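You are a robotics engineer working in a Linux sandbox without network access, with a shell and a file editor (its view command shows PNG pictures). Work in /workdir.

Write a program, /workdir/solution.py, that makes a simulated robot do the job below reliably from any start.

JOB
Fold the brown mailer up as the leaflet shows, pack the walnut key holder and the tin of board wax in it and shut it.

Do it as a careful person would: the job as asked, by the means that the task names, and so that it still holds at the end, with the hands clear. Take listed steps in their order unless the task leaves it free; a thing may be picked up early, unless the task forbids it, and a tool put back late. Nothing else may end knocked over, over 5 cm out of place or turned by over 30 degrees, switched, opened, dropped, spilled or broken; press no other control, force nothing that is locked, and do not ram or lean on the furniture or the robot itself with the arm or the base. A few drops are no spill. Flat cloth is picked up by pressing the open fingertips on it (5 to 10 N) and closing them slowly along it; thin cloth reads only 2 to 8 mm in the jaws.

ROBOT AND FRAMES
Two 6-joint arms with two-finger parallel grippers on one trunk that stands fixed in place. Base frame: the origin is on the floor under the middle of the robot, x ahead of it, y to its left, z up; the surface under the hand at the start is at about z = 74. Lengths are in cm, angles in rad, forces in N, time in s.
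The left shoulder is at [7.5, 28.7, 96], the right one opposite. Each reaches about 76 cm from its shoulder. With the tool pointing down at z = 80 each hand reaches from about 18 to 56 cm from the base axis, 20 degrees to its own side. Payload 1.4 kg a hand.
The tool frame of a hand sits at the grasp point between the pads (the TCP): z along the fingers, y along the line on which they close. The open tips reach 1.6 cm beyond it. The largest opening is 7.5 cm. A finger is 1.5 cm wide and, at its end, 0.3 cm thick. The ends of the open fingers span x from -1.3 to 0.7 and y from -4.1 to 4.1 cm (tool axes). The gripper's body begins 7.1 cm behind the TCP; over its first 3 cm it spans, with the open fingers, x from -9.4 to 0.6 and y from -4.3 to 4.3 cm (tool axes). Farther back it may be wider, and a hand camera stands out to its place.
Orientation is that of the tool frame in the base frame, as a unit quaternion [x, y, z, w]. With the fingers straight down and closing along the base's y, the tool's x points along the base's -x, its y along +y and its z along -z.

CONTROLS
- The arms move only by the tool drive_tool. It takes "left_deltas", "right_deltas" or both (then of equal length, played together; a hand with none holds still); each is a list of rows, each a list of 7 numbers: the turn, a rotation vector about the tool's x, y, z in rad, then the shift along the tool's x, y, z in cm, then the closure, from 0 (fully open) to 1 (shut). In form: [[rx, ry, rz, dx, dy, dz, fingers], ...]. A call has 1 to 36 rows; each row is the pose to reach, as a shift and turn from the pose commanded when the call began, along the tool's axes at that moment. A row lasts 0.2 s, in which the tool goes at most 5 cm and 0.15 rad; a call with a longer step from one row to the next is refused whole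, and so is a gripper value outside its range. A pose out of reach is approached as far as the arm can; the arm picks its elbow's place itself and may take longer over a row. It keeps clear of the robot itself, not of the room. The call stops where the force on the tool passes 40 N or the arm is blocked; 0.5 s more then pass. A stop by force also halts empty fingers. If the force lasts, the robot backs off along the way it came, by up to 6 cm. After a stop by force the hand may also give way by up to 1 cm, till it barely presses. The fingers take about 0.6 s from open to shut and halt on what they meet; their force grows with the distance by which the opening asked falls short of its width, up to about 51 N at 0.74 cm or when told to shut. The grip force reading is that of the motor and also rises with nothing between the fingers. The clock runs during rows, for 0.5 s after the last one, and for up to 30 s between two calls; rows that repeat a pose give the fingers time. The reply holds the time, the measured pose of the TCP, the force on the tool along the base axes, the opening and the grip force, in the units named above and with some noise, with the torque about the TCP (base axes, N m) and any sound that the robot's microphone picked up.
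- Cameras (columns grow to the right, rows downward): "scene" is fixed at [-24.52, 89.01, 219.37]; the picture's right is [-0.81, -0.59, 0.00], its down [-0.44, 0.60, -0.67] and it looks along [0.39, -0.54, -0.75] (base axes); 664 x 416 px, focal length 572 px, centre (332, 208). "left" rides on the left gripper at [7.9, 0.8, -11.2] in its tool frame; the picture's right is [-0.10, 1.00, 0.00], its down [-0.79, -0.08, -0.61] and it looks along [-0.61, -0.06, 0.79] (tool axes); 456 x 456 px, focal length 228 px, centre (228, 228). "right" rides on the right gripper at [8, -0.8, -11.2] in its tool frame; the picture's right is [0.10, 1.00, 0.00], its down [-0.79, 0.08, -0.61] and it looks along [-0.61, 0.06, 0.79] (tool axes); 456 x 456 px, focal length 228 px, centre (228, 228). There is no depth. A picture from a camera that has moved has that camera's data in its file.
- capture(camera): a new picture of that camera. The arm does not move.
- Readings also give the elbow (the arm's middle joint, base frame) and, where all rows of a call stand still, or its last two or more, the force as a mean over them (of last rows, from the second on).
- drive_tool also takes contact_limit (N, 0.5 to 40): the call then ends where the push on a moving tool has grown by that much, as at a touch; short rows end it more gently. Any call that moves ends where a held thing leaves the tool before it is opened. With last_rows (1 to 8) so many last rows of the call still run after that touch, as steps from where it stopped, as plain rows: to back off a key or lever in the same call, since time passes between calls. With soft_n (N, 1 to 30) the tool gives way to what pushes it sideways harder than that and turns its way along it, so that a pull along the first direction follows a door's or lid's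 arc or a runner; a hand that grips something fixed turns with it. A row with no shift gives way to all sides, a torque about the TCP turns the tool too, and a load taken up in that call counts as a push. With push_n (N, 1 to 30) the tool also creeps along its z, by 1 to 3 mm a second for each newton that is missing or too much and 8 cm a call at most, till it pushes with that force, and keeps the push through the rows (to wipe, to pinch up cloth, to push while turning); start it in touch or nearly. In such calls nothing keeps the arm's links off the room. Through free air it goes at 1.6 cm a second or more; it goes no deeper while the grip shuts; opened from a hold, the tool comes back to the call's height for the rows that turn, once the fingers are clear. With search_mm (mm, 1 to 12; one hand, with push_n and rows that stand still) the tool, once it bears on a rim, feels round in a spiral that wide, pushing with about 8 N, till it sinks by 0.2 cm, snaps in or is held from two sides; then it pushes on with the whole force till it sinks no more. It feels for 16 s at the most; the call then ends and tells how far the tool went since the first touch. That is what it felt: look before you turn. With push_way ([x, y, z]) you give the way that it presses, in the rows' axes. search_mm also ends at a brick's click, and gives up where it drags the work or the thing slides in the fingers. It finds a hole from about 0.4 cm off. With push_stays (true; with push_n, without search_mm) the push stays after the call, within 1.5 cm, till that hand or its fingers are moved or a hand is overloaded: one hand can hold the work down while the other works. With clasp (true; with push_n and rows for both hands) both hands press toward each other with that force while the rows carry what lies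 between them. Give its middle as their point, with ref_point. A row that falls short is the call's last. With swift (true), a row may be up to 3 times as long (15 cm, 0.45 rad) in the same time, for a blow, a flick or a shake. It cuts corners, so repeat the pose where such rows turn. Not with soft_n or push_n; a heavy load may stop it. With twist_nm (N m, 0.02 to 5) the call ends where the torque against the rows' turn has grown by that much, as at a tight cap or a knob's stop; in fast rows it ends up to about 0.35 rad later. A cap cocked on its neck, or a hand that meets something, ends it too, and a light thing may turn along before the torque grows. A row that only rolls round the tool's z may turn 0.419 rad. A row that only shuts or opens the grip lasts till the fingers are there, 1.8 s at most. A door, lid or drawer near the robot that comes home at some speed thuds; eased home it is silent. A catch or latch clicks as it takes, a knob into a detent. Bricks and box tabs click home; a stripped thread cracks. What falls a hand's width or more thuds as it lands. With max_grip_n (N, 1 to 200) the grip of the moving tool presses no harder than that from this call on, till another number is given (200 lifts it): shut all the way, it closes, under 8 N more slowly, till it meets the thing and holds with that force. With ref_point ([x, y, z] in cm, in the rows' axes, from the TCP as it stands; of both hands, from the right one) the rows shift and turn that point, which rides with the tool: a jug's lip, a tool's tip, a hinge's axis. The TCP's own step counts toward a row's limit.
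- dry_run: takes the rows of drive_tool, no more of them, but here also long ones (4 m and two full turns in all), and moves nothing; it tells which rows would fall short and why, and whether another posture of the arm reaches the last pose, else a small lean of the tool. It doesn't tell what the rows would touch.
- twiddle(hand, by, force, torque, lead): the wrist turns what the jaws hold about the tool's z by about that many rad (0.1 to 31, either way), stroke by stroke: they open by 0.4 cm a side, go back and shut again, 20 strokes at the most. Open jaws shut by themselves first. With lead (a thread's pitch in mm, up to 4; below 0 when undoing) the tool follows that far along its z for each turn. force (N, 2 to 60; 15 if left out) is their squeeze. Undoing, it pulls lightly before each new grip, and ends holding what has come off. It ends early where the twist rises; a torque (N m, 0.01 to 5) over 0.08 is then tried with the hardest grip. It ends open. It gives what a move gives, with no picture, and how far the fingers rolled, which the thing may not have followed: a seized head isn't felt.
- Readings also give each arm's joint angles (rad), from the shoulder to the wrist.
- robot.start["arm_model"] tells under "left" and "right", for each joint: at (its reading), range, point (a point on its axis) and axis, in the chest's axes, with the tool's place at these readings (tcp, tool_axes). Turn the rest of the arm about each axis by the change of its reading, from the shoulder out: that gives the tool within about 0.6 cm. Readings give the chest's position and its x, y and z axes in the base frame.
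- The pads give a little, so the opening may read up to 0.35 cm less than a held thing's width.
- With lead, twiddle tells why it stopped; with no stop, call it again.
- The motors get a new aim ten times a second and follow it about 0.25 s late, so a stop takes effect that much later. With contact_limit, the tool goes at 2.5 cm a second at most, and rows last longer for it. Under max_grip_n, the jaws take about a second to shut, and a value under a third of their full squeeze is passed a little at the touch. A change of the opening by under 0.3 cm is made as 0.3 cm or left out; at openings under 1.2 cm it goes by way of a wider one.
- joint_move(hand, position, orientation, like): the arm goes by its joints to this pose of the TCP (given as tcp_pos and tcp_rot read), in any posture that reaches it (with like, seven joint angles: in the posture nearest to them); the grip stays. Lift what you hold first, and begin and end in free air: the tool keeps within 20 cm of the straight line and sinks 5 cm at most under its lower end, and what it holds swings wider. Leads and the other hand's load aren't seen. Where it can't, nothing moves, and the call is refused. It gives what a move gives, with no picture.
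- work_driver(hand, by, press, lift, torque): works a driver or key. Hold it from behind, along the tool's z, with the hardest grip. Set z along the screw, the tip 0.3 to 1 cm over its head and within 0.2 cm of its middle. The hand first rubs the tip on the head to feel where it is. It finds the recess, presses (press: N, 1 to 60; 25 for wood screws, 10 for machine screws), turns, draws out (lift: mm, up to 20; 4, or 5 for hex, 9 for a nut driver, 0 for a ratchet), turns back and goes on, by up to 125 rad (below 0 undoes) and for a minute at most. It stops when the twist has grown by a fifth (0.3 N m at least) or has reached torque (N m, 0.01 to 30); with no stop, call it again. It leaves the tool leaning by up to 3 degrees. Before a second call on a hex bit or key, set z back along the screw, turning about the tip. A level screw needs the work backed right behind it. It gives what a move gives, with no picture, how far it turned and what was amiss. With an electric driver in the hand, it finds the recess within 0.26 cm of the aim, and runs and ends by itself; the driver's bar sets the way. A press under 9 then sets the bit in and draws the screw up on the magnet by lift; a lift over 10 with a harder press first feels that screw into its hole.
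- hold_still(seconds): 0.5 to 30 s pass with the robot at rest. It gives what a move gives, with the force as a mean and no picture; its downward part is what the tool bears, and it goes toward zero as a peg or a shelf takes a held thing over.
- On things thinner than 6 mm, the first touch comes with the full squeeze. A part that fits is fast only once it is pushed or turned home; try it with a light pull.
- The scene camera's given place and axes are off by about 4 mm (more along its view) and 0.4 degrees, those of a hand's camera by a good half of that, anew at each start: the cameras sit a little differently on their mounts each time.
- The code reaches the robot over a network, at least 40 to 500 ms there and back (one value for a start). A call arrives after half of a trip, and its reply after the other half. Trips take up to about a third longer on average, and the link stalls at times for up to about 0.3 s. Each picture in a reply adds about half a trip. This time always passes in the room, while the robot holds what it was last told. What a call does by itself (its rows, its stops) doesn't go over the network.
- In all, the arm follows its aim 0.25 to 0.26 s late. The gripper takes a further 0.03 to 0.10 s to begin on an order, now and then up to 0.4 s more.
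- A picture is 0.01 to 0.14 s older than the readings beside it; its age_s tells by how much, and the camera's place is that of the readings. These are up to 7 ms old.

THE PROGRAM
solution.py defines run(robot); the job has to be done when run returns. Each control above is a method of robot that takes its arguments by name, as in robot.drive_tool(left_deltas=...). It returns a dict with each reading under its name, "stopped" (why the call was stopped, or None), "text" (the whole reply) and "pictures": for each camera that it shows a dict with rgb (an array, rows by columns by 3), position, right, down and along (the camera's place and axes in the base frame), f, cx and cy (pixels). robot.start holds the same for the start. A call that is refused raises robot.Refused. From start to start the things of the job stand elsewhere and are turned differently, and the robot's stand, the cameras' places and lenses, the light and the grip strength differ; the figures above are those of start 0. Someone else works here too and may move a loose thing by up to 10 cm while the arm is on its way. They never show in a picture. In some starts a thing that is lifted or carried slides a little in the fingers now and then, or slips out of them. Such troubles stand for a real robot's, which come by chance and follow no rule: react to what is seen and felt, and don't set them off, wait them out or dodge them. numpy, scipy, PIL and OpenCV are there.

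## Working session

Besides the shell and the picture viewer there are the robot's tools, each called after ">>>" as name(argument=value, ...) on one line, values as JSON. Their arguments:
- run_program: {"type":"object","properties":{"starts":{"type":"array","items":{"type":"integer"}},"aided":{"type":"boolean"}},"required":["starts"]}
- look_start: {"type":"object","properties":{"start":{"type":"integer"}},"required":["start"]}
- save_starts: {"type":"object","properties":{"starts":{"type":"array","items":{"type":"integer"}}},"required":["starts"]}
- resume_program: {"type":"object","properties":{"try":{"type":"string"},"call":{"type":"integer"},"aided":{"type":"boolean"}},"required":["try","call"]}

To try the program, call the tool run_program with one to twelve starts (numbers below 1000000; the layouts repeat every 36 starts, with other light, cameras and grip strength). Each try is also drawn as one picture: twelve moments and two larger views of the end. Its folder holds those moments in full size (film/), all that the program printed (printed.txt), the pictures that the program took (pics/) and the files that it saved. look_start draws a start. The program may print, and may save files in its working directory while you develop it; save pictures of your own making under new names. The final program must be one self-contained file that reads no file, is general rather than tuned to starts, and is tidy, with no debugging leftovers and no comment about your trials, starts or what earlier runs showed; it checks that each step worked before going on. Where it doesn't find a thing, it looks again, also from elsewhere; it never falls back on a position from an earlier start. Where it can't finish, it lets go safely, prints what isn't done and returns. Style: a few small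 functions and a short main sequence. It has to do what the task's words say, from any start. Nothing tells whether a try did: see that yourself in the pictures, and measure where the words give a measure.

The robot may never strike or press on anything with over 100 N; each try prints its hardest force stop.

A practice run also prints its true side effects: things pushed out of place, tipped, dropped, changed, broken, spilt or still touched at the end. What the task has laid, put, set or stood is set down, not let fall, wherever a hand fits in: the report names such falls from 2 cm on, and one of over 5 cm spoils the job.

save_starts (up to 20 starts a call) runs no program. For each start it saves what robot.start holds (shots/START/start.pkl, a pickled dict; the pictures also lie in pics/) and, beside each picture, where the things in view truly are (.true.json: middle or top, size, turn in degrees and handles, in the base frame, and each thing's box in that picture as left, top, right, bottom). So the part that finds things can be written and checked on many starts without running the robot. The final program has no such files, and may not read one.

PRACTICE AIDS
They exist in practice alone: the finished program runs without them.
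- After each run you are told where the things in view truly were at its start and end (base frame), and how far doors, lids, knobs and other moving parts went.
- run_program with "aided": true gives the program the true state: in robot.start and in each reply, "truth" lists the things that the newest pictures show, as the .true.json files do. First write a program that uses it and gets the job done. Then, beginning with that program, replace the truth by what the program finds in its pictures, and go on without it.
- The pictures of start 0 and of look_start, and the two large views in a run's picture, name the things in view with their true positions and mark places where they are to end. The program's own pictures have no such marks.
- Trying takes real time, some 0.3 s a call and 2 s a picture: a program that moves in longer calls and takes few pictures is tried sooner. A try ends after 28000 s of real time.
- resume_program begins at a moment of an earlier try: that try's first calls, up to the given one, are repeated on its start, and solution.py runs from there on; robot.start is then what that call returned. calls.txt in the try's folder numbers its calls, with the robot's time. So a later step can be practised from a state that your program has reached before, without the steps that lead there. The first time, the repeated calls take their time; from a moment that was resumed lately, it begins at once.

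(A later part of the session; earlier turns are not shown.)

```bash
cd /workdir; cat src/c_vision.py src/d_arm.py
```

```text
class View:
    """A picture and the pose of the camera that took it."""

    def __init__(self, picture):
        self.rgb = cv2.GaussianBlur(picture['rgb'].astype(np.float32), (0, 0), 0.7)
        self.eye, self.axes = camera_pose(picture)
        self.focal, self.centre = picture['f'], vec(picture['cx'], picture['cy']) - 0.5
        red, green, blue = np.moveaxis(self.rgb, 2, 0)
        chroma = (red - blue) / (red + blue + 8)
        tan = (chroma > 0.16) & (green > 0.7 * red)
        card = np.median(chroma[tan]) if tan.sum() > 500 else 0.28
        table = np.median(chroma[chroma < -0.06]) if (chroma < -0.06).sum() > 500 else card - 0.5
        self.tan = (chroma - table) / (card - table)
        self.light = np.log(red + green + blue + 12)

    def project(self, points):
        local = (points - self.eye) @ self.axes
        return self.centre + self.focal * local[..., :2] / np.maximum(local[..., 2:], 0.5), local[..., 2]

    def rays(self, pixels):
        return np.concatenate([(pixels - self.centre) / self.focal, np.ones_like(pixels[..., :1])], -1) @ self.axes.T

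    @staticmethod
    def sample(image, pixels):
        return cv2.remap(image, pixels.astype(np.float32), None, cv2.INTER_LINEAR, borderValue=(np.nan,) * 3)


def fingertip_pixel(view, guess):
    """The top of the dark finger near this pixel, or None where it doesn't stand out."""
    corner = np.int32(guess) - (12, 10)
    patch = np.exp(cv2.resize(view.light[corner[1]:corner[1] + 28, corner[0]:corner[0] + 25], None, fx=4, fy=4, interpolation=cv2.INTER_CUBIC))
    finger, ground = np.percentile(patch[-24:], 20), np.median(patch[:40])
    rows, columns = np.nonzero(patch < (finger + ground) / 2)
    if ground > 1.4 * finger and rows.min() > 2:
        return corner + (vec(columns[rows < rows.min() + 12].mean(), rows.min()) - 1.5) / 4


def camera_pose(picture):
    return vec(*picture['position']), Rotation.from_matrix(np.column_stack([picture[k] for k in ('right', 'down', 'along')])).as_matrix()


def carriers():
    """For each panel, which creases carry it."""
    table = np.eye(len(NAMES), dtype=bool)
    for i, name in enumerate(NAMES[1:], 1):
        table[i] |= table[NAMES.index(PANELS[name][0])]
    return table[:, 1:]


CARRIERS = carriers()


class Mailer:
    """Where the mailer's floor is and how far each crease is bent."""

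    def __init__(self, x, y, yaw):
        self.place, self.axes, self.angles = vec(x, y, TABLE + CARD / 2), turn(UP, yaw), np.zeros(len(NAMES))

    def at(self, *point):
        return self.place + self.axes @ vec(*point)

    def way(self, *direction):
        return self.axes @ vec(*direction)

    def poses(self):
        turns, shifts = panel_poses(self.angles)
        return self.axes @ turns, self.place + shifts @ self.axes.T

    def __getitem__(self, name):
        return self.angles[NAMES.index(name)]

    @property
    def yaw(self):
        return np.degrees(np.arctan2(self.axes[1, 0], self.axes[0, 0]))

    def frame(self, name):
        """The turn and shift that bring a panel from its flat place to where it is."""
        return [part[NAMES.index(name)] for part in self.poses()]

    def on(self, name, *flat):
        spin, shift = self.frame(name)
        return spin @ vec(*flat) + shift

    def moved(self, shift=0.0, spin=np.eye(3), about=None):
        other, about = copy.copy(self), self.place if about is None else about
        other.place, other.axes = about + spin @ (self.place - about) + shift, spin @ self.axes
        return other

    def bent(self, name, angle):
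        other = copy.copy(self)
        other.angles = np.where(np.arange(len(NAMES)) == NAMES.index(name), angle, self.angles)
        return other

    def hinge(self, name):
        """A point of a panel's crease, and the axis about which it folds."""
        _, point, way, _ = PANELS[name]
        return self.on(name, *point, 0), self.frame(name)[0] @ np.cross(vec(*way, 0), UP)

    def hung(self, name, angle):
        """With a crease bent to this angle by a swing of the floor, not of the panel."""
        point, axis = self.hinge(name)
        return self.bent(name, angle).moved(spin=turn(axis, self[name] - angle), about=point)

    def laid(self, *pose):
        """Flat on the table, where it is or at this x, y and yaw."""
        other = Mailer(*(pose or (*self.place[:2], self.yaw)))
        other.angles = self.angles
        return other

    def shift(self, step):
        self.place, self.axes = self.place + step[:3], rot(step[3:6]) @ self.axes
        self.angles = self.angles + np.degrees(np.r_[0, step[6:]])

    def edges(self, view, margin=-4):
        """The outline points that the view should show: place, pixel, outward pixel normal, panel, card behind."""
        turns, shifts = poses = self.poses()
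        frames = turns[EDGE_PANEL]
        points = np.einsum('nij,nj->ni', frames, EDGE_POINT) + shifts[EDGE_PANEL]
        outward, face = np.einsum('nij,nj->ni', frames, EDGE_NORMAL), frames[:, :, 2]
        sight = points - view.eye
        across = np.cross(sight, np.cross(face, outward))
        across *= np.sign(np.sum(across * outward, 1))[:, None] / np.linalg.norm(across, axis=1)[:, None]
        rim = points + CARD / 2 * face * np.sign(np.sum(across * face, 1))[:, None]
        pixels, depth = view.project(rim)
        along = view.project(rim + 0.01 * np.cross(face, outward))[0] - pixels
        normals = along[:, ::-1] * (1, -1) / (np.linalg.norm(along, axis=1)[:, None] + 1e-12)
        normals *= np.sign(np.sum(normals * (view.project(rim + 0.01 * across)[0] - pixels), 1))[:, None]
        seen = (~EDGE_CREASE | (np.abs(self.angles[EDGE_PANEL]) > 40)) & (depth > 3) & (pixels > -margin).all(1) & (pixels < vec(*view.tan.shape[::-1]) - 1 + margin).all(1)
        keep = np.flatnonzero(seen)
        reach = first_hit(poses, view.eye, sight[keep] - 0.1 * outward[keep])[1]
        keep = keep[reach > 1 - 0.4 / depth[keep]]
        behind = first_hit(poses, view.eye, view.rays(pixels[keep] + 2 * normals[keep]))[0] >= 0
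        return rim[keep], pixels[keep], normals[keep], EDGE_PANEL[keep], behind

    def support(self, view):
        """How well the view bears this outline out."""
        _, pixels, normals, _, behind = self.edges(view)
        if not len(pixels):
            return 0
        plain = np.abs(view.sample(view.tan, (pixels - 3 * normals)[None])[0] - 0.5) > 0.22
        return np.sum(edge_scores(view, pixels, normals, behind, 5).max(1).clip(0, 1) * np.where(behind, 0.5, 1) - 0.2 * plain)

    def flanks(self, view, width, margin=-4):
        """Points just inside and just outside of the mailer's silhouette."""
        points, pixels, normals, _, behind = self.edges(view, margin)
        depth = view.project(points)[1][:, None]
        return [(view.eye + depth * view.rays(pixels + side * normals * np.maximum(width * view.focal / depth, 2.5)))[~behind] for side in (-1, 1)]

    def agreement(self, view):
        """How many points of the silhouette the view bears out, and how many it contradicts."""
        inner, outer = self.flanks(view, 0.25)
        if not len(inner):
            return vec(0, 0)
        inside, outside = (view.sample(view.tan, view.project(points)[0][None])[0] for points in (inner, outer))
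        x, y, _ = (view.eye + (outer - view.eye) * (TABLE - view.eye[2]) / np.minimum(outer[:, 2:] - view.eye[2], -0.01)).T
        return vec(np.sum((inside > 0.7) & (outside < 0.33)), np.sum((inside < 0.33) | ((outside > 0.8) & (np.abs(x - 58) < 24) & (np.abs(y) < 52))))

    def sought(self, views, reach, spin, step):
        """The mailer, shifted and turned on the table to where the views show its silhouette."""
        offsets = np.arange(-reach, reach + step, step)
        shifts = np.stack(np.meshgrid(offsets, offsets, 0), -1).reshape(-1, 1, 3)
        spins, flanks, scores = np.arange(-spin, spin + 1, 3 * step), [self.flanks(view, 0.8 * step, 400) for view in views], []
        for degrees in spins:
            scores.append(np.zeros(len(shifts)))
            for view, sides in zip(views, flanks):
                if len(sides[0]) > 3:
                    inside, outside = (view.sample(view.tan, view.project((points[::3] - self.place) @ turn(UP, -degrees) + self.place + shifts)[0]) for points in sides)
                    scores[-1] += np.sum((inside > 0.7) & (outside < 0.33), 1) - np.sum(inside < 0.33, 1)
        best = np.unravel_index(np.argmax(scores), np.shape(scores))
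        return self.moved(shifts[best[1], 0], turn(UP, spins[best[0]]))

    def slopes(self, view, points, normals, panels):
        """How fast the points' pixels move along their normals with the mailer's state, and with the camera's pose."""
        turns, shifts = self.poses()
        local = (points - view.eye) @ view.axes
        grad = np.column_stack([normals, -np.sum(normals * local[:, :2], 1) / local[:, 2]]) * view.focal / local[:, 2:] @ view.axes.T
        creases = list(PANELS.values())[1:]
        hinge = np.einsum('pij,pj->pi', turns[1:], [vec(*c[1], 0) for c in creases]) + shifts[1:]
        axis = np.einsum('pij,pj->pi', turns[1:], [np.cross(vec(*c[2], 0), UP) for c in creases])
        bend = np.einsum('npi,ni->np', np.cross(axis, points[:, None] - hinge), grad) * CARRIERS[panels]
        return np.hstack([grad, np.cross(points - self.place, grad), bend]), -np.hstack([grad, np.cross(points - view.eye, grad)])


def edge_scores(view, pixels, normals, behind, span):
    """How much each offset along the normals looks like the edge of a panel."""
    spots = pixels[:, None] + np.arange(-span - 3, span + 4)[:, None] * normals[:, None]
    tan, light = view.sample(view.tan, spots), view.sample(view.light, spots)
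    inside, outside = tan[:, :-6], np.minimum(tan[:, 6:], tan[:, 5:-1])
    on_table = (tan[:, 2:-4] - tan[:, 4:-2]) * 2.5 * (inside > 0.7) * (outside < 0.33)
    on_card = np.abs(light[:, 2:-4] - light[:, 4:-2]) * 8 * (inside > 0.75) * (tan[:, 6:] > 0.75)
    return np.nan_to_num(np.where(behind[:, None], on_card, on_table)).clip(0)


def best_offsets(scores, spread):
    span = scores.shape[1] // 2
    peak = np.zeros_like(scores)
    peak[:, 1:-1] = np.minimum(scores, 1)[:, 1:-1] * (scores[:, 1:-1] >= np.maximum(scores[:, :-2], scores[:, 2:]))
    best = (peak * np.exp(-0.5 * (np.arange(-span, span + 1) / spread[:, None]) ** 2)).argmax(1).clip(1, 2 * span - 1)
    rows = np.arange(len(best))
    low, mid, high = (scores[rows, best + k] for k in (-1, 0, 1))
    offset = best - span + 0.5 * (low - high) / np.minimum(low - 2 * mid + high, -1e-6)
    return offset, (peak[rows, best] > 0.3) & (np.abs(offset) < 2.5 * spread)


JOINTS = [0, 1, 3, 4, 5, 6]
STIFFNESS = vec(8000, 8000, 8000, 1000, 1000, 1000)  # N cm per rad, of the motors
GIVE = vec(0.1, 0.06, 0.06, 0.1, 0.1, 0.1)  # how much more each joint yields than its motor reads
LAG = vec(0.0045, 0.015, 0.009, 0.009, 0.01, 0.008)  # rad by which friction holds each joint back
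TIP = vec(0, 0, 1.6)


class Stuck(Exception):
    """A step can't be done."""


class Hand:
    """One arm: its kinematics, what is known of their errors, and the pose it is aimed at."""

    def __init__(self, start, name):
        model, chest = start['arm_model'][name], vec(*start['chest position'])
        self.name, self.side = name, 1 if name == 'right' else -1
        self.zero, self.limits = np.array(model['at'])[JOINTS], np.array(model['range'])[JOINTS]
        self.pivots, self.hinges = np.array(model['point'])[JOINTS] + chest, np.array([unit(model['axis'][j]) for j in JOINTS])
        self.home = model['tcp'] + chest, Rotation.from_matrix(np.array(model['tool_axes']).T).as_matrix()
        self.errors = np.zeros(18)  # joint offsets; shift and turn of the camera on its mount; and of the arm's base
        self.errors[16] = -0.014
        self.read(start)
        eye, camera = camera_pose(start['pictures'][name])
        self.mount = self.read_pose[1].T @ (eye - self.read_pose[0]), self.read_pose[1].T @ camera
        self.sent, self.sent_joints, self.play, self.trim = self.read_pose, self.joints, np.zeros(6), np.zeros(6)
        self.aim, self.point, self.push, self.gap = self.true_joints(self.joints), TIP, np.zeros(3), 7.5
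        self.hold = None  # the panel in its fingers, and where and how they lie on it

    def read(self, reply):
        self.read_pose = vec(*reply[self.name + '_tcp_pos']), Rotation.from_quat(reply[self.name + '_tcp_rot']).as_matrix()
        self.joints = self.solve(*self.read_pose, np.array(reply[self.name + '_joint angles'])[JOINTS])[0]
        self.width = reply[self.name + '_grip_width']

    def chain(self, joints):
        """The tool's place and axes, and each joint's place and axis."""
        spin, shift, pivots, hinges = np.eye(3), np.zeros(3), [], []
        for hinge, pivot, angle in zip(self.hinges, self.pivots, joints - self.zero):
            pivots.append(spin @ pivot + shift)
            hinges.append(spin @ hinge)
            bend = rot(hinge * angle)
            spin, shift = spin @ bend, shift + spin @ (pivot - bend @ pivot)
        return spin @ self.home[0] + shift, spin @ self.home[1], np.array(pivots), np.array(hinges)

    def jacobian(self, joints, point=np.zeros(3)):
        place, tool, pivots, hinges = self.chain(joints)
        return np.vstack([np.cross(hinges, place + tool @ point - pivots).T, hinges.T])

    def solve(self, place, tool, joints, margin=-1.0):
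        """Joint angles for a tool pose, near the given ones, and by how much it is missed (cm, rad).

        Where a joint would come within the margin of its end, the fingertips keep their place and the tool leans."""
        low, high = self.limits[:, 0] + margin, self.limits[:, 1] - margin
        for _ in range(30):
            at, facing, pivots, hinges = self.chain(joints)
            tip, free = at + facing @ TIP, np.ones(6)
            error, slope = np.r_[place + tool @ TIP - tip, cv2.Rodrigues(tool @ facing.T)[0].ravel()], np.vstack([np.cross(hinges, tip - pivots).T, hinges.T])
            for _ in range(2):
                weighted = (slope * free).T * vec(1, 1, 1, 16, 16, 16)
                step = np.linalg.solve(weighted @ (slope * free) + 0.02 * np.eye(6), weighted @ error)
                free = free * ~(((joints <= low) & (step < 0)) | ((joints >= high) & (step > 0)))
            joints = np.clip(joints + step * 0.3 / max(0.3, np.abs(step).max()), low, high)
            if np.abs(step).max() < 1e-4:
                break
        return joints, np.linalg.norm(error.reshape(2, 3), axis=1)

    def droop(self, joints):
        """By how much the arm's weight bends its joints beyond the readings."""
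        place, tool, pivots, hinges = self.chain(joints)
        weights = [(2, pivots[1:3].mean(0), 13), (3, pivots[2:4].mean(0), 10), (4, pivots[3:5].mean(0), 4.5), (6, place + tool @ vec(-4, 0, -10), 10)]
        torque = sum(-weight * np.cross(hinges, middle - pivots)[:, 2] * (np.arange(6) < count) for count, middle, weight in weights)
        return GIVE * torque / STIFFNESS

    def true_joints(self, joints):
        return joints + self.errors[:6] + self.droop(joints)

    def placed(self, joints):
        """The tool's true pose at these true joint angles."""
        (place, tool), base = self.chain(joints)[:2], rot(self.errors[15:])
        return self.pivots[1] + self.errors[12:15] + base @ (place - self.pivots[1]), base @ tool

    def reach(self, place, tool, joints):
        """The true joint angles for a true pose of the tool, and whether the arm gets there or nearly."""
        base = rot(-self.errors[15:])
        joints, miss = self.solve(self.pivots[1] + base @ (place - self.errors[12:15] - self.pivots[1]), base @ tool, joints, 0.07)
        return joints, bool(np.all(miss < (0.5, 0.3)))

    def posture(self, at, tool, point=TIP):
        """The joint angles that bring a point of the tool to a pose, or None where there are none."""
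        found = [self.reach(at - tool @ vec(*point), tool, vec(0.5, 0.8, 1.2, 0.8, 1.57, roll)) for roll in (0.0, 1.5, -1.5)]
        return min((joints for joints, reached in found if reached), key=lambda joints: np.abs(self.placed(joints)[1] - tool).sum(), default=None)

    def actual(self, joints):
        """The true joint angles at these readings, under the present command."""
        return self.true_joints(joints) - GIVE * (self.sent_joints - joints)

    def pose(self, point=None):
        """Where a point of the tool truly is, and the tool's axes."""
        place, tool = self.placed(self.actual(self.joints))
        return place + tool @ (self.point if point is None else point), tool

    def aimed(self, point=None):
        place, tool = self.placed(self.aim)
        return place + tool @ (self.point if point is None else point), tool

    def force(self):
        """The force with which the tool's point presses, judged by how far the joints lag."""
        slope = self.jacobian(self.joints, self.point)[:3].T / (LAG * STIFFNESS)[:, None]
        return np.linalg.lstsq(slope, (self.sent_joints - self.trim - self.joints) / LAG, rcond=None)[0]

    def camera(self, joints):
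        """The camera's true pose at these readings, and how it changes with the errors."""
        joints, offset = self.actual(joints), self.mount[0] + self.errors[6:9]
        place, tool = self.placed(joints)
        eye, by_base = place + tool @ offset, np.eye(6)
        by_base[:3, 3:] = skew(self.pivots[1] - eye)
        return eye, tool @ rot(self.errors[9:12]) @ self.mount[1], np.hstack([self.jacobian(joints, offset), np.kron(np.eye(2), tool), by_base])

    def command(self, joints, push):
        """The joint angles to ask for, so that the arm truly gets to these and presses with this force."""
        self.play = np.clip(self.play + (joints - self.aim) / 0.002, -1, 1)
        self.aim, self.push = joints, push
        torque = self.jacobian(joints, self.point)[:3].T @ push
        return 2 * joints - self.true_joints(joints) + (torque / STIFFNESS + 0.8 * LAG * self.play) * (1 + GIVE) + self.trim

    def plan(self, steps, speed):
        """Rows of (joint angles, gap) through the steps: dicts with any of at, tool, point, gap, push, rows, joints."""
        rows = []
        for step in steps:
            self.point, self.gap = vec(*step.get('point', self.point)), step.get('gap', self.gap)
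            (place, tool), joints, push = self.aimed(), self.aim, self.push
            if 'joints' in step:
                way = [joints + (step['joints'] - joints) * k for k in shares(np.abs(step['joints'] - joints).max() / 0.04 / speed)]
            else:
                shift, spin = step.get('at', place) - place, rotvec(step.get('tool', tool) @ tool.T)
                way = []
                for k in shares(max(np.linalg.norm(shift) / speed, np.linalg.norm(spin) * 25 / speed, step.get('rows', 1))):
                    facing = rot(spin * k) @ tool
                    joints, reached = self.reach(place + shift * k - facing @ self.point, facing, joints)
                    if not reached:
                        raise Stuck(f'the {self.name} hand does not reach {np.round(place + shift * k, 1)} {joints}')
                    way.append(joints)
            more = vec(*step.get('push', (0, 0, 0))) - push
            rows += [(self.command(q, push + more * k), self.gap) for q, k in zip(way, shares(len(way)))]
        return self.spaced(rows)

    def spaced(self, rows):
        """The rows, with more put between those that are too far apart."""
        spaced, last = [], self.sent_joints
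        for joints, gap in rows:
            change = self.jacobian((joints + last) / 2) @ (joints - last)
            parts = shares(max(np.linalg.norm(change[:3]) / 4.4, np.linalg.norm(change[3:]) / 0.13))
            spaced += [(last + (joints - last) * k, gap) for k in parts]
            last = joints
        return spaced

    def deltas(self, rows):
        place, tool = self.sent
        poses = [self.chain(joints)[:2] for joints, _ in rows]
        self.sent, self.sent_joints = poses[-1], rows[-1][0]
        return [np.r_[rotvec(tool.T @ facing), tool.T @ (at - place), np.clip(1 - gap / 7.5, 0, 1)].tolist() for (at, facing), (_, gap) in zip(poses, rows)]

    def resumed(self, rows):
        """The rows that are left, to go on with them from where the arm was stopped."""
        rows = rows or [(self.sent_joints, self.gap)]
        self.sent, self.sent_joints = self.read_pose, self.joints
        return self.spaced(rows)

    def forget_aim(self):
        self.sent, self.sent_joints, self.aim, self.push = self.read_pose, self.joints, self.true_joints(self.joints), np.zeros(3)


def shares(count):
    count = max(1, int(np.ceil(count)))
    return np.arange(1, count + 1) / count
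```

```bash
cd /workdir; cat src/e_cell.py src/f_moves.py
```

```text
STATE = {'mailer': slice(0, 22), 'left': slice(22, 40), 'right': slice(40, 58), 'scene': slice(58, 64)}
ARM_DOUBT = [0.012, 0.012, 0.012, 0.025, 0.025, 0.06] + [0.25] * 3 + [0.003] * 3 + [0.7, 0.4, 0.2, 0.002, 0.006, 0.002]
PICTURE_DOUBT = vec(0.06, 0.06, 0.06, 0.003, 0.003, 0.003)


class Cell:
    """The robot, and what its pictures have told of the mailer and of its own errors."""

    def __init__(self, robot):
        self.robot = robot
        self.hands = {name: Hand(robot.start, name) for name in ('left', 'right')}
        self.left, self.right = self.hands.values()
        self.scene_errors, self.mailer = np.zeros(6), None
        self.keeps = 0.68  # the share of a hard bend that the creases keep
        self.doubt = np.diag(np.r_[np.full(22, 1e-4), ARM_DOUBT, ARM_DOUBT, [0.5] * 3, [0.007] * 3] ** 2)

    def move(self, steps, speed=3.0, **options):
        """Take each hand of the dict through its steps, all at the same time."""
        plans = {hand: hand.plan(way, speed) for hand, way in steps.items()}
        plans = {hand: rows + rows[-1:] * 2 for hand, rows in plans.items()}
        while plans:
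            count = min(max(map(len, plans.values())), 36)
            deltas = {hand.name + '_deltas': hand.deltas((rows + rows[-1:] * count)[:count]) for hand, rows in plans.items()}
            reply = self.robot.drive_tool(**deltas, **options)
            for hand in self.hands.values():
                hand.read(reply)
            let_slip = re.search(r'row (\d+) \((\w+) hand\): the held thing left', reply['stopped'] or '')
            if let_slip and not self.hands[let_slip[2]].hold:
                plans = {hand: hand.resumed(plans.get(hand, [])[int(let_slip[1]):]) for hand in self.hands.values()}
            elif reply['stopped'] or 'out of reach' in reply['text']:
                for hand in self.hands.values():
                    hand.forget_aim()
                raise Stuck(reply['stopped'] or [line for line in reply['text'].split('\n') if 'out of reach' in line][0])
            else:
                plans = {hand: rows[count:] for hand, rows in plans.items() if rows[count:]}

    def settle(self, hand, rounds=2, near=0.08):
        """Make up for what friction and weight leave between a free hand and its aim."""
        for _ in range(rounds):
            miss = hand.aim - hand.actual(hand.joints)
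            if np.linalg.norm(hand.jacobian(hand.aim, hand.point)[:3] @ miss) < near:
                break
            hand.trim = hand.trim + miss
            self.move({hand: [{}]})

    def unsure(self, place=0.0, yaw=0.0, lift=0.0, creases={}, hung={}):
        """Admit that the mailer may have moved, its creases have bent, or its floor has swung about them (cm, degrees)."""
        spread = np.zeros(len(self.doubt))
        spread[:6] = place, place, lift, lift / 8, lift / 8, np.radians(yaw)
        for name, degrees in creases.items():
            spread[5 + NAMES.index(name)] = np.radians(degrees)
        self.doubt += np.diag(spread ** 2)
        for name, degrees in hung.items():
            (point, axis), way = self.mailer.hinge(name), np.zeros(len(self.doubt))
            way[:6], way[5 + NAMES.index(name)] = np.r_[np.cross(axis, point - self.mailer.place), -axis], 1
            self.doubt += np.outer(way, way) * np.radians(degrees) ** 2

    def picture(self, camera):
        """A new view, with a function that gives its camera's true pose by what is known of the errors."""
        view = View(self.robot.capture(camera=camera)['pictures'][camera])
        eye, facing = view.eye, view.axes
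        if camera == 'scene':
            view.locate = lambda: (eye + self.scene_errors[:3], rot(self.scene_errors[3:]) @ facing, np.eye(6))
        else:
            hand = self.hands[camera]
            tool = facing @ hand.mount[1].T
            joints = hand.solve(eye - tool @ hand.mount[0], tool, hand.joints)[0]
            view.locate = lambda: hand.camera(joints)
        view.camera, (view.eye, view.axes, _) = camera, view.locate()
        return view

    def correct(self, step):
        self.mailer.shift(step[STATE['mailer']])
        self.scene_errors += step[STATE['scene']]
        for name, hand in self.hands.items():
            hand.errors = hand.errors + step[STATE[name]]

    def fit(self, views, rounds=(30, 20, 12, 8, 5, 3, 2, 2)):
        """Correct the mailer and the cameras, within their doubts, till its outline lies on the views' edges."""
        size = len(self.doubt)
        doubt = np.diag(np.r_[np.zeros(size), np.tile(PICTURE_DOUBT ** 2, len(views))])
        doubt[:size, :size] = self.doubt
        prior, moved = np.linalg.inv(doubt), np.zeros(len(doubt))
        for limit in rounds:
            slopes, offsets = [np.zeros((0, len(doubt)))], [[]]
            for view, own in zip(views, np.arange(size, len(doubt)).reshape(-1, 6)):
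                eye, facing, by_errors = view.locate()
                view.eye, view.axes = eye + moved[own[:3]], rot(moved[own[3:]]) @ facing
                points, pixels, normals, panels, behind = self.mailer.edges(view)
                if len(points):
                    rows = np.zeros((len(points), len(doubt)))
                    rows[:, STATE['mailer']], rows[:, own] = self.mailer.slopes(view, points, normals, panels)
                    rows[:, STATE[view.camera]] = rows[:, own] @ by_errors
                    spread = np.clip(1.5 * np.sqrt(np.sum(rows @ doubt * rows, 1)), 2, limit)
                    offset, found = best_offsets(edge_scores(view, pixels, normals, behind, 2 * limit), spread)
                    slopes.append(rows[found])
                    offsets.append(offset[found])
            slopes, offsets, step = np.vstack(slopes), np.concatenate(offsets), np.zeros(len(doubt))
            for scale in np.geomspace(limit, max(limit / 6, 0.6), 6):
                weighted = slopes.T * (0.15 / scale ** 2 / (1 + ((offsets - slopes @ step) / scale) ** 2) ** 2)
                step = np.linalg.solve(weighted @ slopes + prior, weighted @ offsets - prior @ moved)
            self.correct(step)
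            moved += step
        self.doubt = np.linalg.inv(weighted @ slopes + prior)[:size, :size]
        return np.sum(np.abs(offsets - slopes @ step) < 1.2)

    def find_fingertips(self, view):
        """Learn how a hand's camera sits on its mount from where it shows the open fingertips."""
        hand = self.hands[view.camera]
        for side in (1, -1):
            sight = vec(0.52, side * (hand.width / 2 + 0.23), 1.57) - hand.mount[0] - hand.errors[6:9]
            facing = rot(hand.errors[9:12]) @ hand.mount[1]
            x, y, depth = sight @ facing
            guess = view.centre + view.focal * vec(x, y) / depth
            seen = fingertip_pixel(view, guess)
            grad, slope = view.focal / depth * vec((1, 0, -x / depth), (0, 1, -y / depth)) @ facing.T, np.zeros((2, len(self.doubt)))
            slope[:, STATE[hand.name]][:, 6:12] = np.hstack([-grad, grad @ skew(sight)])
            sureness = np.linalg.inv(slope @ self.doubt @ slope.T + 0.6 * np.eye(2))
            if seen is not None and (seen - guess) @ sureness @ (seen - guess) < 12:
                gain = self.doubt @ slope.T @ sureness
                self.correct(gain @ (seen - guess))
                self.doubt -= gain @ slope @ self.doubt

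    def match(self, views, place, yaw, lift, creases, hung):
        """Fit the mailer to the views, trying very doubtful creases at many angles first; how well it then agrees."""
        for change, doubts in ((Mailer.hung, hung), (Mailer.bent, creases)):
            for name in [name for name in doubts if doubts[name] > 6]:
                offsets = np.arange(-2.5 * doubts[name], 2.5 * doubts[name] + 1, 3)
                guesses = [change(self.mailer, name, self.mailer[name] + offset) for offset in offsets]
                self.mailer = guesses[np.argmax([sum(map(guess.support, views)) for guess in guesses] - 0.5 * (offsets / doubts[name]) ** 2)]
        self.unsure(place, yaw, lift, *({name: min(degrees, 6) for name, degrees in doubts.items()} for doubts in (creases, hung)))
        self.fit(views)
        agreed, denied = self.verdict = sum(map(self.mailer.agreement, views))
        return agreed / (agreed + denied + 8)

    def belief(self):
        return self.mailer.moved(), self.doubt.copy(), self.scene_errors.copy(), self.left.errors, self.right.errors

    def believe(self, belief):
        self.mailer, self.doubt, self.scene_errors, self.left.errors, self.right.errors = copy.deepcopy(belief)

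    def look(self, place=0.5, yaw=1.5, lift=0.05, creases={}, hung={}):
        """Find the mailer in new pictures: near where it should be, else farther off, with the scene camera too."""
        views, expected, tried = [self.picture(camera) for camera in self.hands], self.belief(), []
        if self.match(views, place, yaw, lift, creases, hung) > 0.72:
            return
        views.append(self.picture('scene'))
        for reach, spin in ((0, 0), (4, 18), (12, 45)):
            self.believe(expected)
            self.mailer = self.mailer.sought(views, reach, spin, 1)
            tried.append((self.match(views, 1, 3, max(lift, 0.3), {**dict.fromkeys(NAMES[1:], 3), **creases}, hung), self.belief()))
            if tried[-1][0] > 0.72:
                return
        share, best = max(tried, key=lambda one: one[0])
        self.believe(best if share > 0.5 else expected)
        if share <= 0.5:
            raise Stuck('the mailer is not where it should be')
FOLD_GIVES = 17  # degrees that a crease bends without keeping any of it
FOLD_SPRING = 0.0175  # N cm per degree, for each cm of a crease


def rest_angle(cell, bent):
    return cell.keeps * (bent - FOLD_GIVES)


def bend_for(cell, rest):
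    return FOLD_GIVES + rest / cell.keeps


def sweep(first, last, step=10):
    return first + (last - first) * shares(abs(last - first) / step)


def face_grip(panel, side, u, v, heading, camera):
    """A hold on a panel by its faces, given as for the right side of the flat mailer.

    The fingertips lie at u, v and point along the heading; the camera stands at +90 or -90 degrees to it."""
    mirror = vec(side, 1, 1)
    return panel, vec(u, v, 0) * mirror, axes(bearing(heading) * mirror, bearing(heading + camera) * mirror)


def hold_pose(mailer, hold):
    spin, shift = mailer.frame(hold[0])
    return dict(at=spin @ hold[1] + shift, tool=spin @ hold[2], point=TIP)


def backed(pose, distance):
    return dict(pose, at=pose['at'] - distance * pose['tool'][:, 2])


def swing(hand, pose, gap):
    """A step by the joints to a pose."""
    joints = hand.posture(pose['at'], pose['tool'], pose.get('point', TIP))
    if joints is None:
        raise Stuck(f'the {hand.name} hand does not reach {np.round(pose["at"], 1)}')
    return dict(joints=joints, point=pose.get('point', TIP), gap=gap)


def lookout(hand, target, azimuth=105, elevation=38, distance=42):
    """A step to a pose at the hand's own side from which its camera sees the target clear of the fingers."""
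    azimuth *= -hand.side
    tool = axes(-bearing(azimuth, elevation + 15), bearing(azimuth))
    return swing(hand, dict(at=target + distance * bearing(azimuth, elevation), tool=tool, point=hand.mount[0]), 7.5)


def stand_by(cell, *hands):
    cell.move({hand: [lookout(hand, cell.mailer.at(0, 0, 3))] for hand in hands})


def shut(cell, hand, panel, **doubts):
    """Close the fingers on a panel and note how they hold it."""
    cell.move({hand: [dict(gap=0, point=TIP, rows=4)]}, max_grip_n=200)
    if hand.width < 0.12:
        raise Stuck(f'the {hand.name} hand missed the {panel}')
    cell.look(**{'creases': {panel: 5}, **doubts})
    note_hold(cell, hand, panel)


def note_hold(cell, hand, panel):
    (spin, shift), (at, tool) = cell.mailer.frame(panel), hand.pose(TIP)
    spot, facing = spin.T @ (at - shift) * (1, 1, 0), spin.T @ tool * vec(1, 1, 0)[:, None]
    hand.hold = panel, spot, axes(facing[:, 2], facing[:, 0])


def fork(cell, hand, hold, gap=3.5, run_up=5.0):
    """Bring the open fingers round a panel."""
    pose = hold_pose(cell.mailer, hold)
    cell.move({hand: [swing(hand, dict(pose, at=backed(pose, run_up + 1)['at'] + 3 * UP), gap), backed(pose, run_up)]}, max_grip_n=200)
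    cell.look(creases={hold[0]: 2})
    cell.move({hand: [hold_pose(cell.mailer, hold)]}, 1.5)
    cell.settle(hand, 1, 0.2)


def take(cell, hand, hold):
    fork(cell, hand, hold)
    shut(cell, hand, hold[0])


def carry(cell, states, press=0.0, speed=2.0):
    """Move what the hands hold as it moves through these states of the mailer."""
    cell.move({hand: [dict(hold_pose(state, hand.hold), push=-press * UP) for state in states] for hand in cell.hands.values() if hand.hold}, speed)
    cell.mailer = states[-1].moved()


def let_go(cell, hand, gap=3.5, back=7.0):
    at, tool = hand.pose(TIP)
    hand.hold = None
    cell.move({hand: [dict(at=at, tool=tool, point=TIP, rows=2), dict(gap=gap, rows=3), dict(at=at - back * tool[:, 2])]}, 2.0)
    hand.trim = np.zeros(6)


def between(first, last):
    """States of the mailer that lead from one to another."""
    spin, bend = rotvec(last.axes @ first.axes.T), last.angles - first.angles
    states = []
    for k in shares(max(np.linalg.norm(spin) / 0.15, np.abs(bend).max() / 10)):
        states.append(first.moved((last.place - first.place) * k, rot(spin * k)))
        states[-1].angles = first.angles + bend * k
    return states


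def set_down(cell, x, y, yaw):
    """Carry the mailer, just off the table, to a place on it."""
    goal, lifted = cell.mailer.laid(x, y, yaw), cell.mailer.moved(1.5 * UP)
    carry(cell, [lifted] + between(lifted, goal.moved(1.5 * UP)) + [goal])


def slanted(mailer, side, azimuth, lean, roll=0):
    """A tool that leans from the vertical toward the azimuth (as for the right side), its camera on that side too."""
    mirror = vec(side, 1, 1)
    return mailer.axes @ axes(-bearing(azimuth, 90 - lean) * mirror, bearing(azimuth, -lean) * mirror) @ turn(UP, side * roll)


def behind_panel(cell, state, panel, spot, tool, length, rest):
    """The step that sets the shut fingertips on a panel's outer face and bears its crease's spring."""
    normal, (point, axis) = state.frame(panel)[0][:, 2], state.hinge(panel)
    touch = state.on(panel, *spot, 0)
    force = length * FOLD_SPRING * max(state[panel] - max(rest, rest_angle(cell, state[panel])), 0) / np.linalg.norm(np.cross(axis, touch - point))
    return dict(at=touch - normal * (CARD / 2 + np.abs(normal @ tool) @ (0.6, 0.3, 0)), tool=tool, point=TIP, push=force * normal)


def approach(cell, hand, pose, gap, distance=8, aside=0):
    """Swing to a place back from a pose, and go in along the fingers."""
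    far = backed(pose, distance)
    cell.move({hand: [swing(hand, dict(far, at=far['at'] + cell.mailer.way(2 * hand.side, -aside, 1)), gap), far, backed(pose, 2)]}, max_grip_n=200)


def press_home(cell, hand, step, way, most=22):
    """Press harder till the fingertips have come as far along the way as the step asks."""
    for _ in range(3):
        miss = step['at'] - hand.pose()[0]
        if miss @ way < 0.25 or np.linalg.norm(hand.push) > most:
            break
        cell.move({hand: [dict(push=hand.push + 3.5 * miss * min(1, 2 / np.linalg.norm(miss)), rows=2)]})


def push_over(cell, hand, panel, length, way, goal, limit=165, others={}):
    """Bend a crease with the shut fingertips, so far that it comes to rest near the goal.

    The way gives, for some angles of the crease, the spot to push on and the tool's slant, as for the right side."""
    most = min(bend_for(cell, goal), limit)
    for _ in range(4):
        start, rest = cell.mailer, cell.mailer[panel]

        def step(angle):
            u, v, *slant = [np.interp(angle, list(way), part) for part in zip(*way.values())]
            return behind_panel(cell, start.bent(panel, angle), panel, (hand.side * u, v), slanted(start, hand.side, *slant), length, rest)

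        if rest > goal - 7:
            return
        sprung = max(rest, rest_angle(cell, most))
        approach(cell, hand, step(rest - 26), 0, aside=8 * (PANELS[panel][1][1] >= 0 and PANELS[panel][0] != 'front'))
        there, back = [step(a) for a in sweep(rest - 36, most)], [step(a) for a in sweep(most, sprung - 15, 20)]
        cell.move({hand: there}, 1.5)
        press_home(cell, hand, there[-1], start.bent(panel, most).frame(panel)[0][:, 2])
        cell.move({hand: back + [backed(back[-1], 7)]}, 1.5)
        cell.mailer = start.bent(panel, (rest + 2 * sprung) / 3)
        cell.look(0.3, 1.5, creases={PANELS[panel][0]: 7, panel: max((sprung - rest) / 3, 7), **others})
        cell.note('rest')
        most = min(most + np.clip((goal - cell.mailer[panel]) / cell.keeps, 0, 15), limit + 12)
    if cell.mailer[panel] < goal - 12:
        raise Stuck(f'the {panel} does not stay bent')
```

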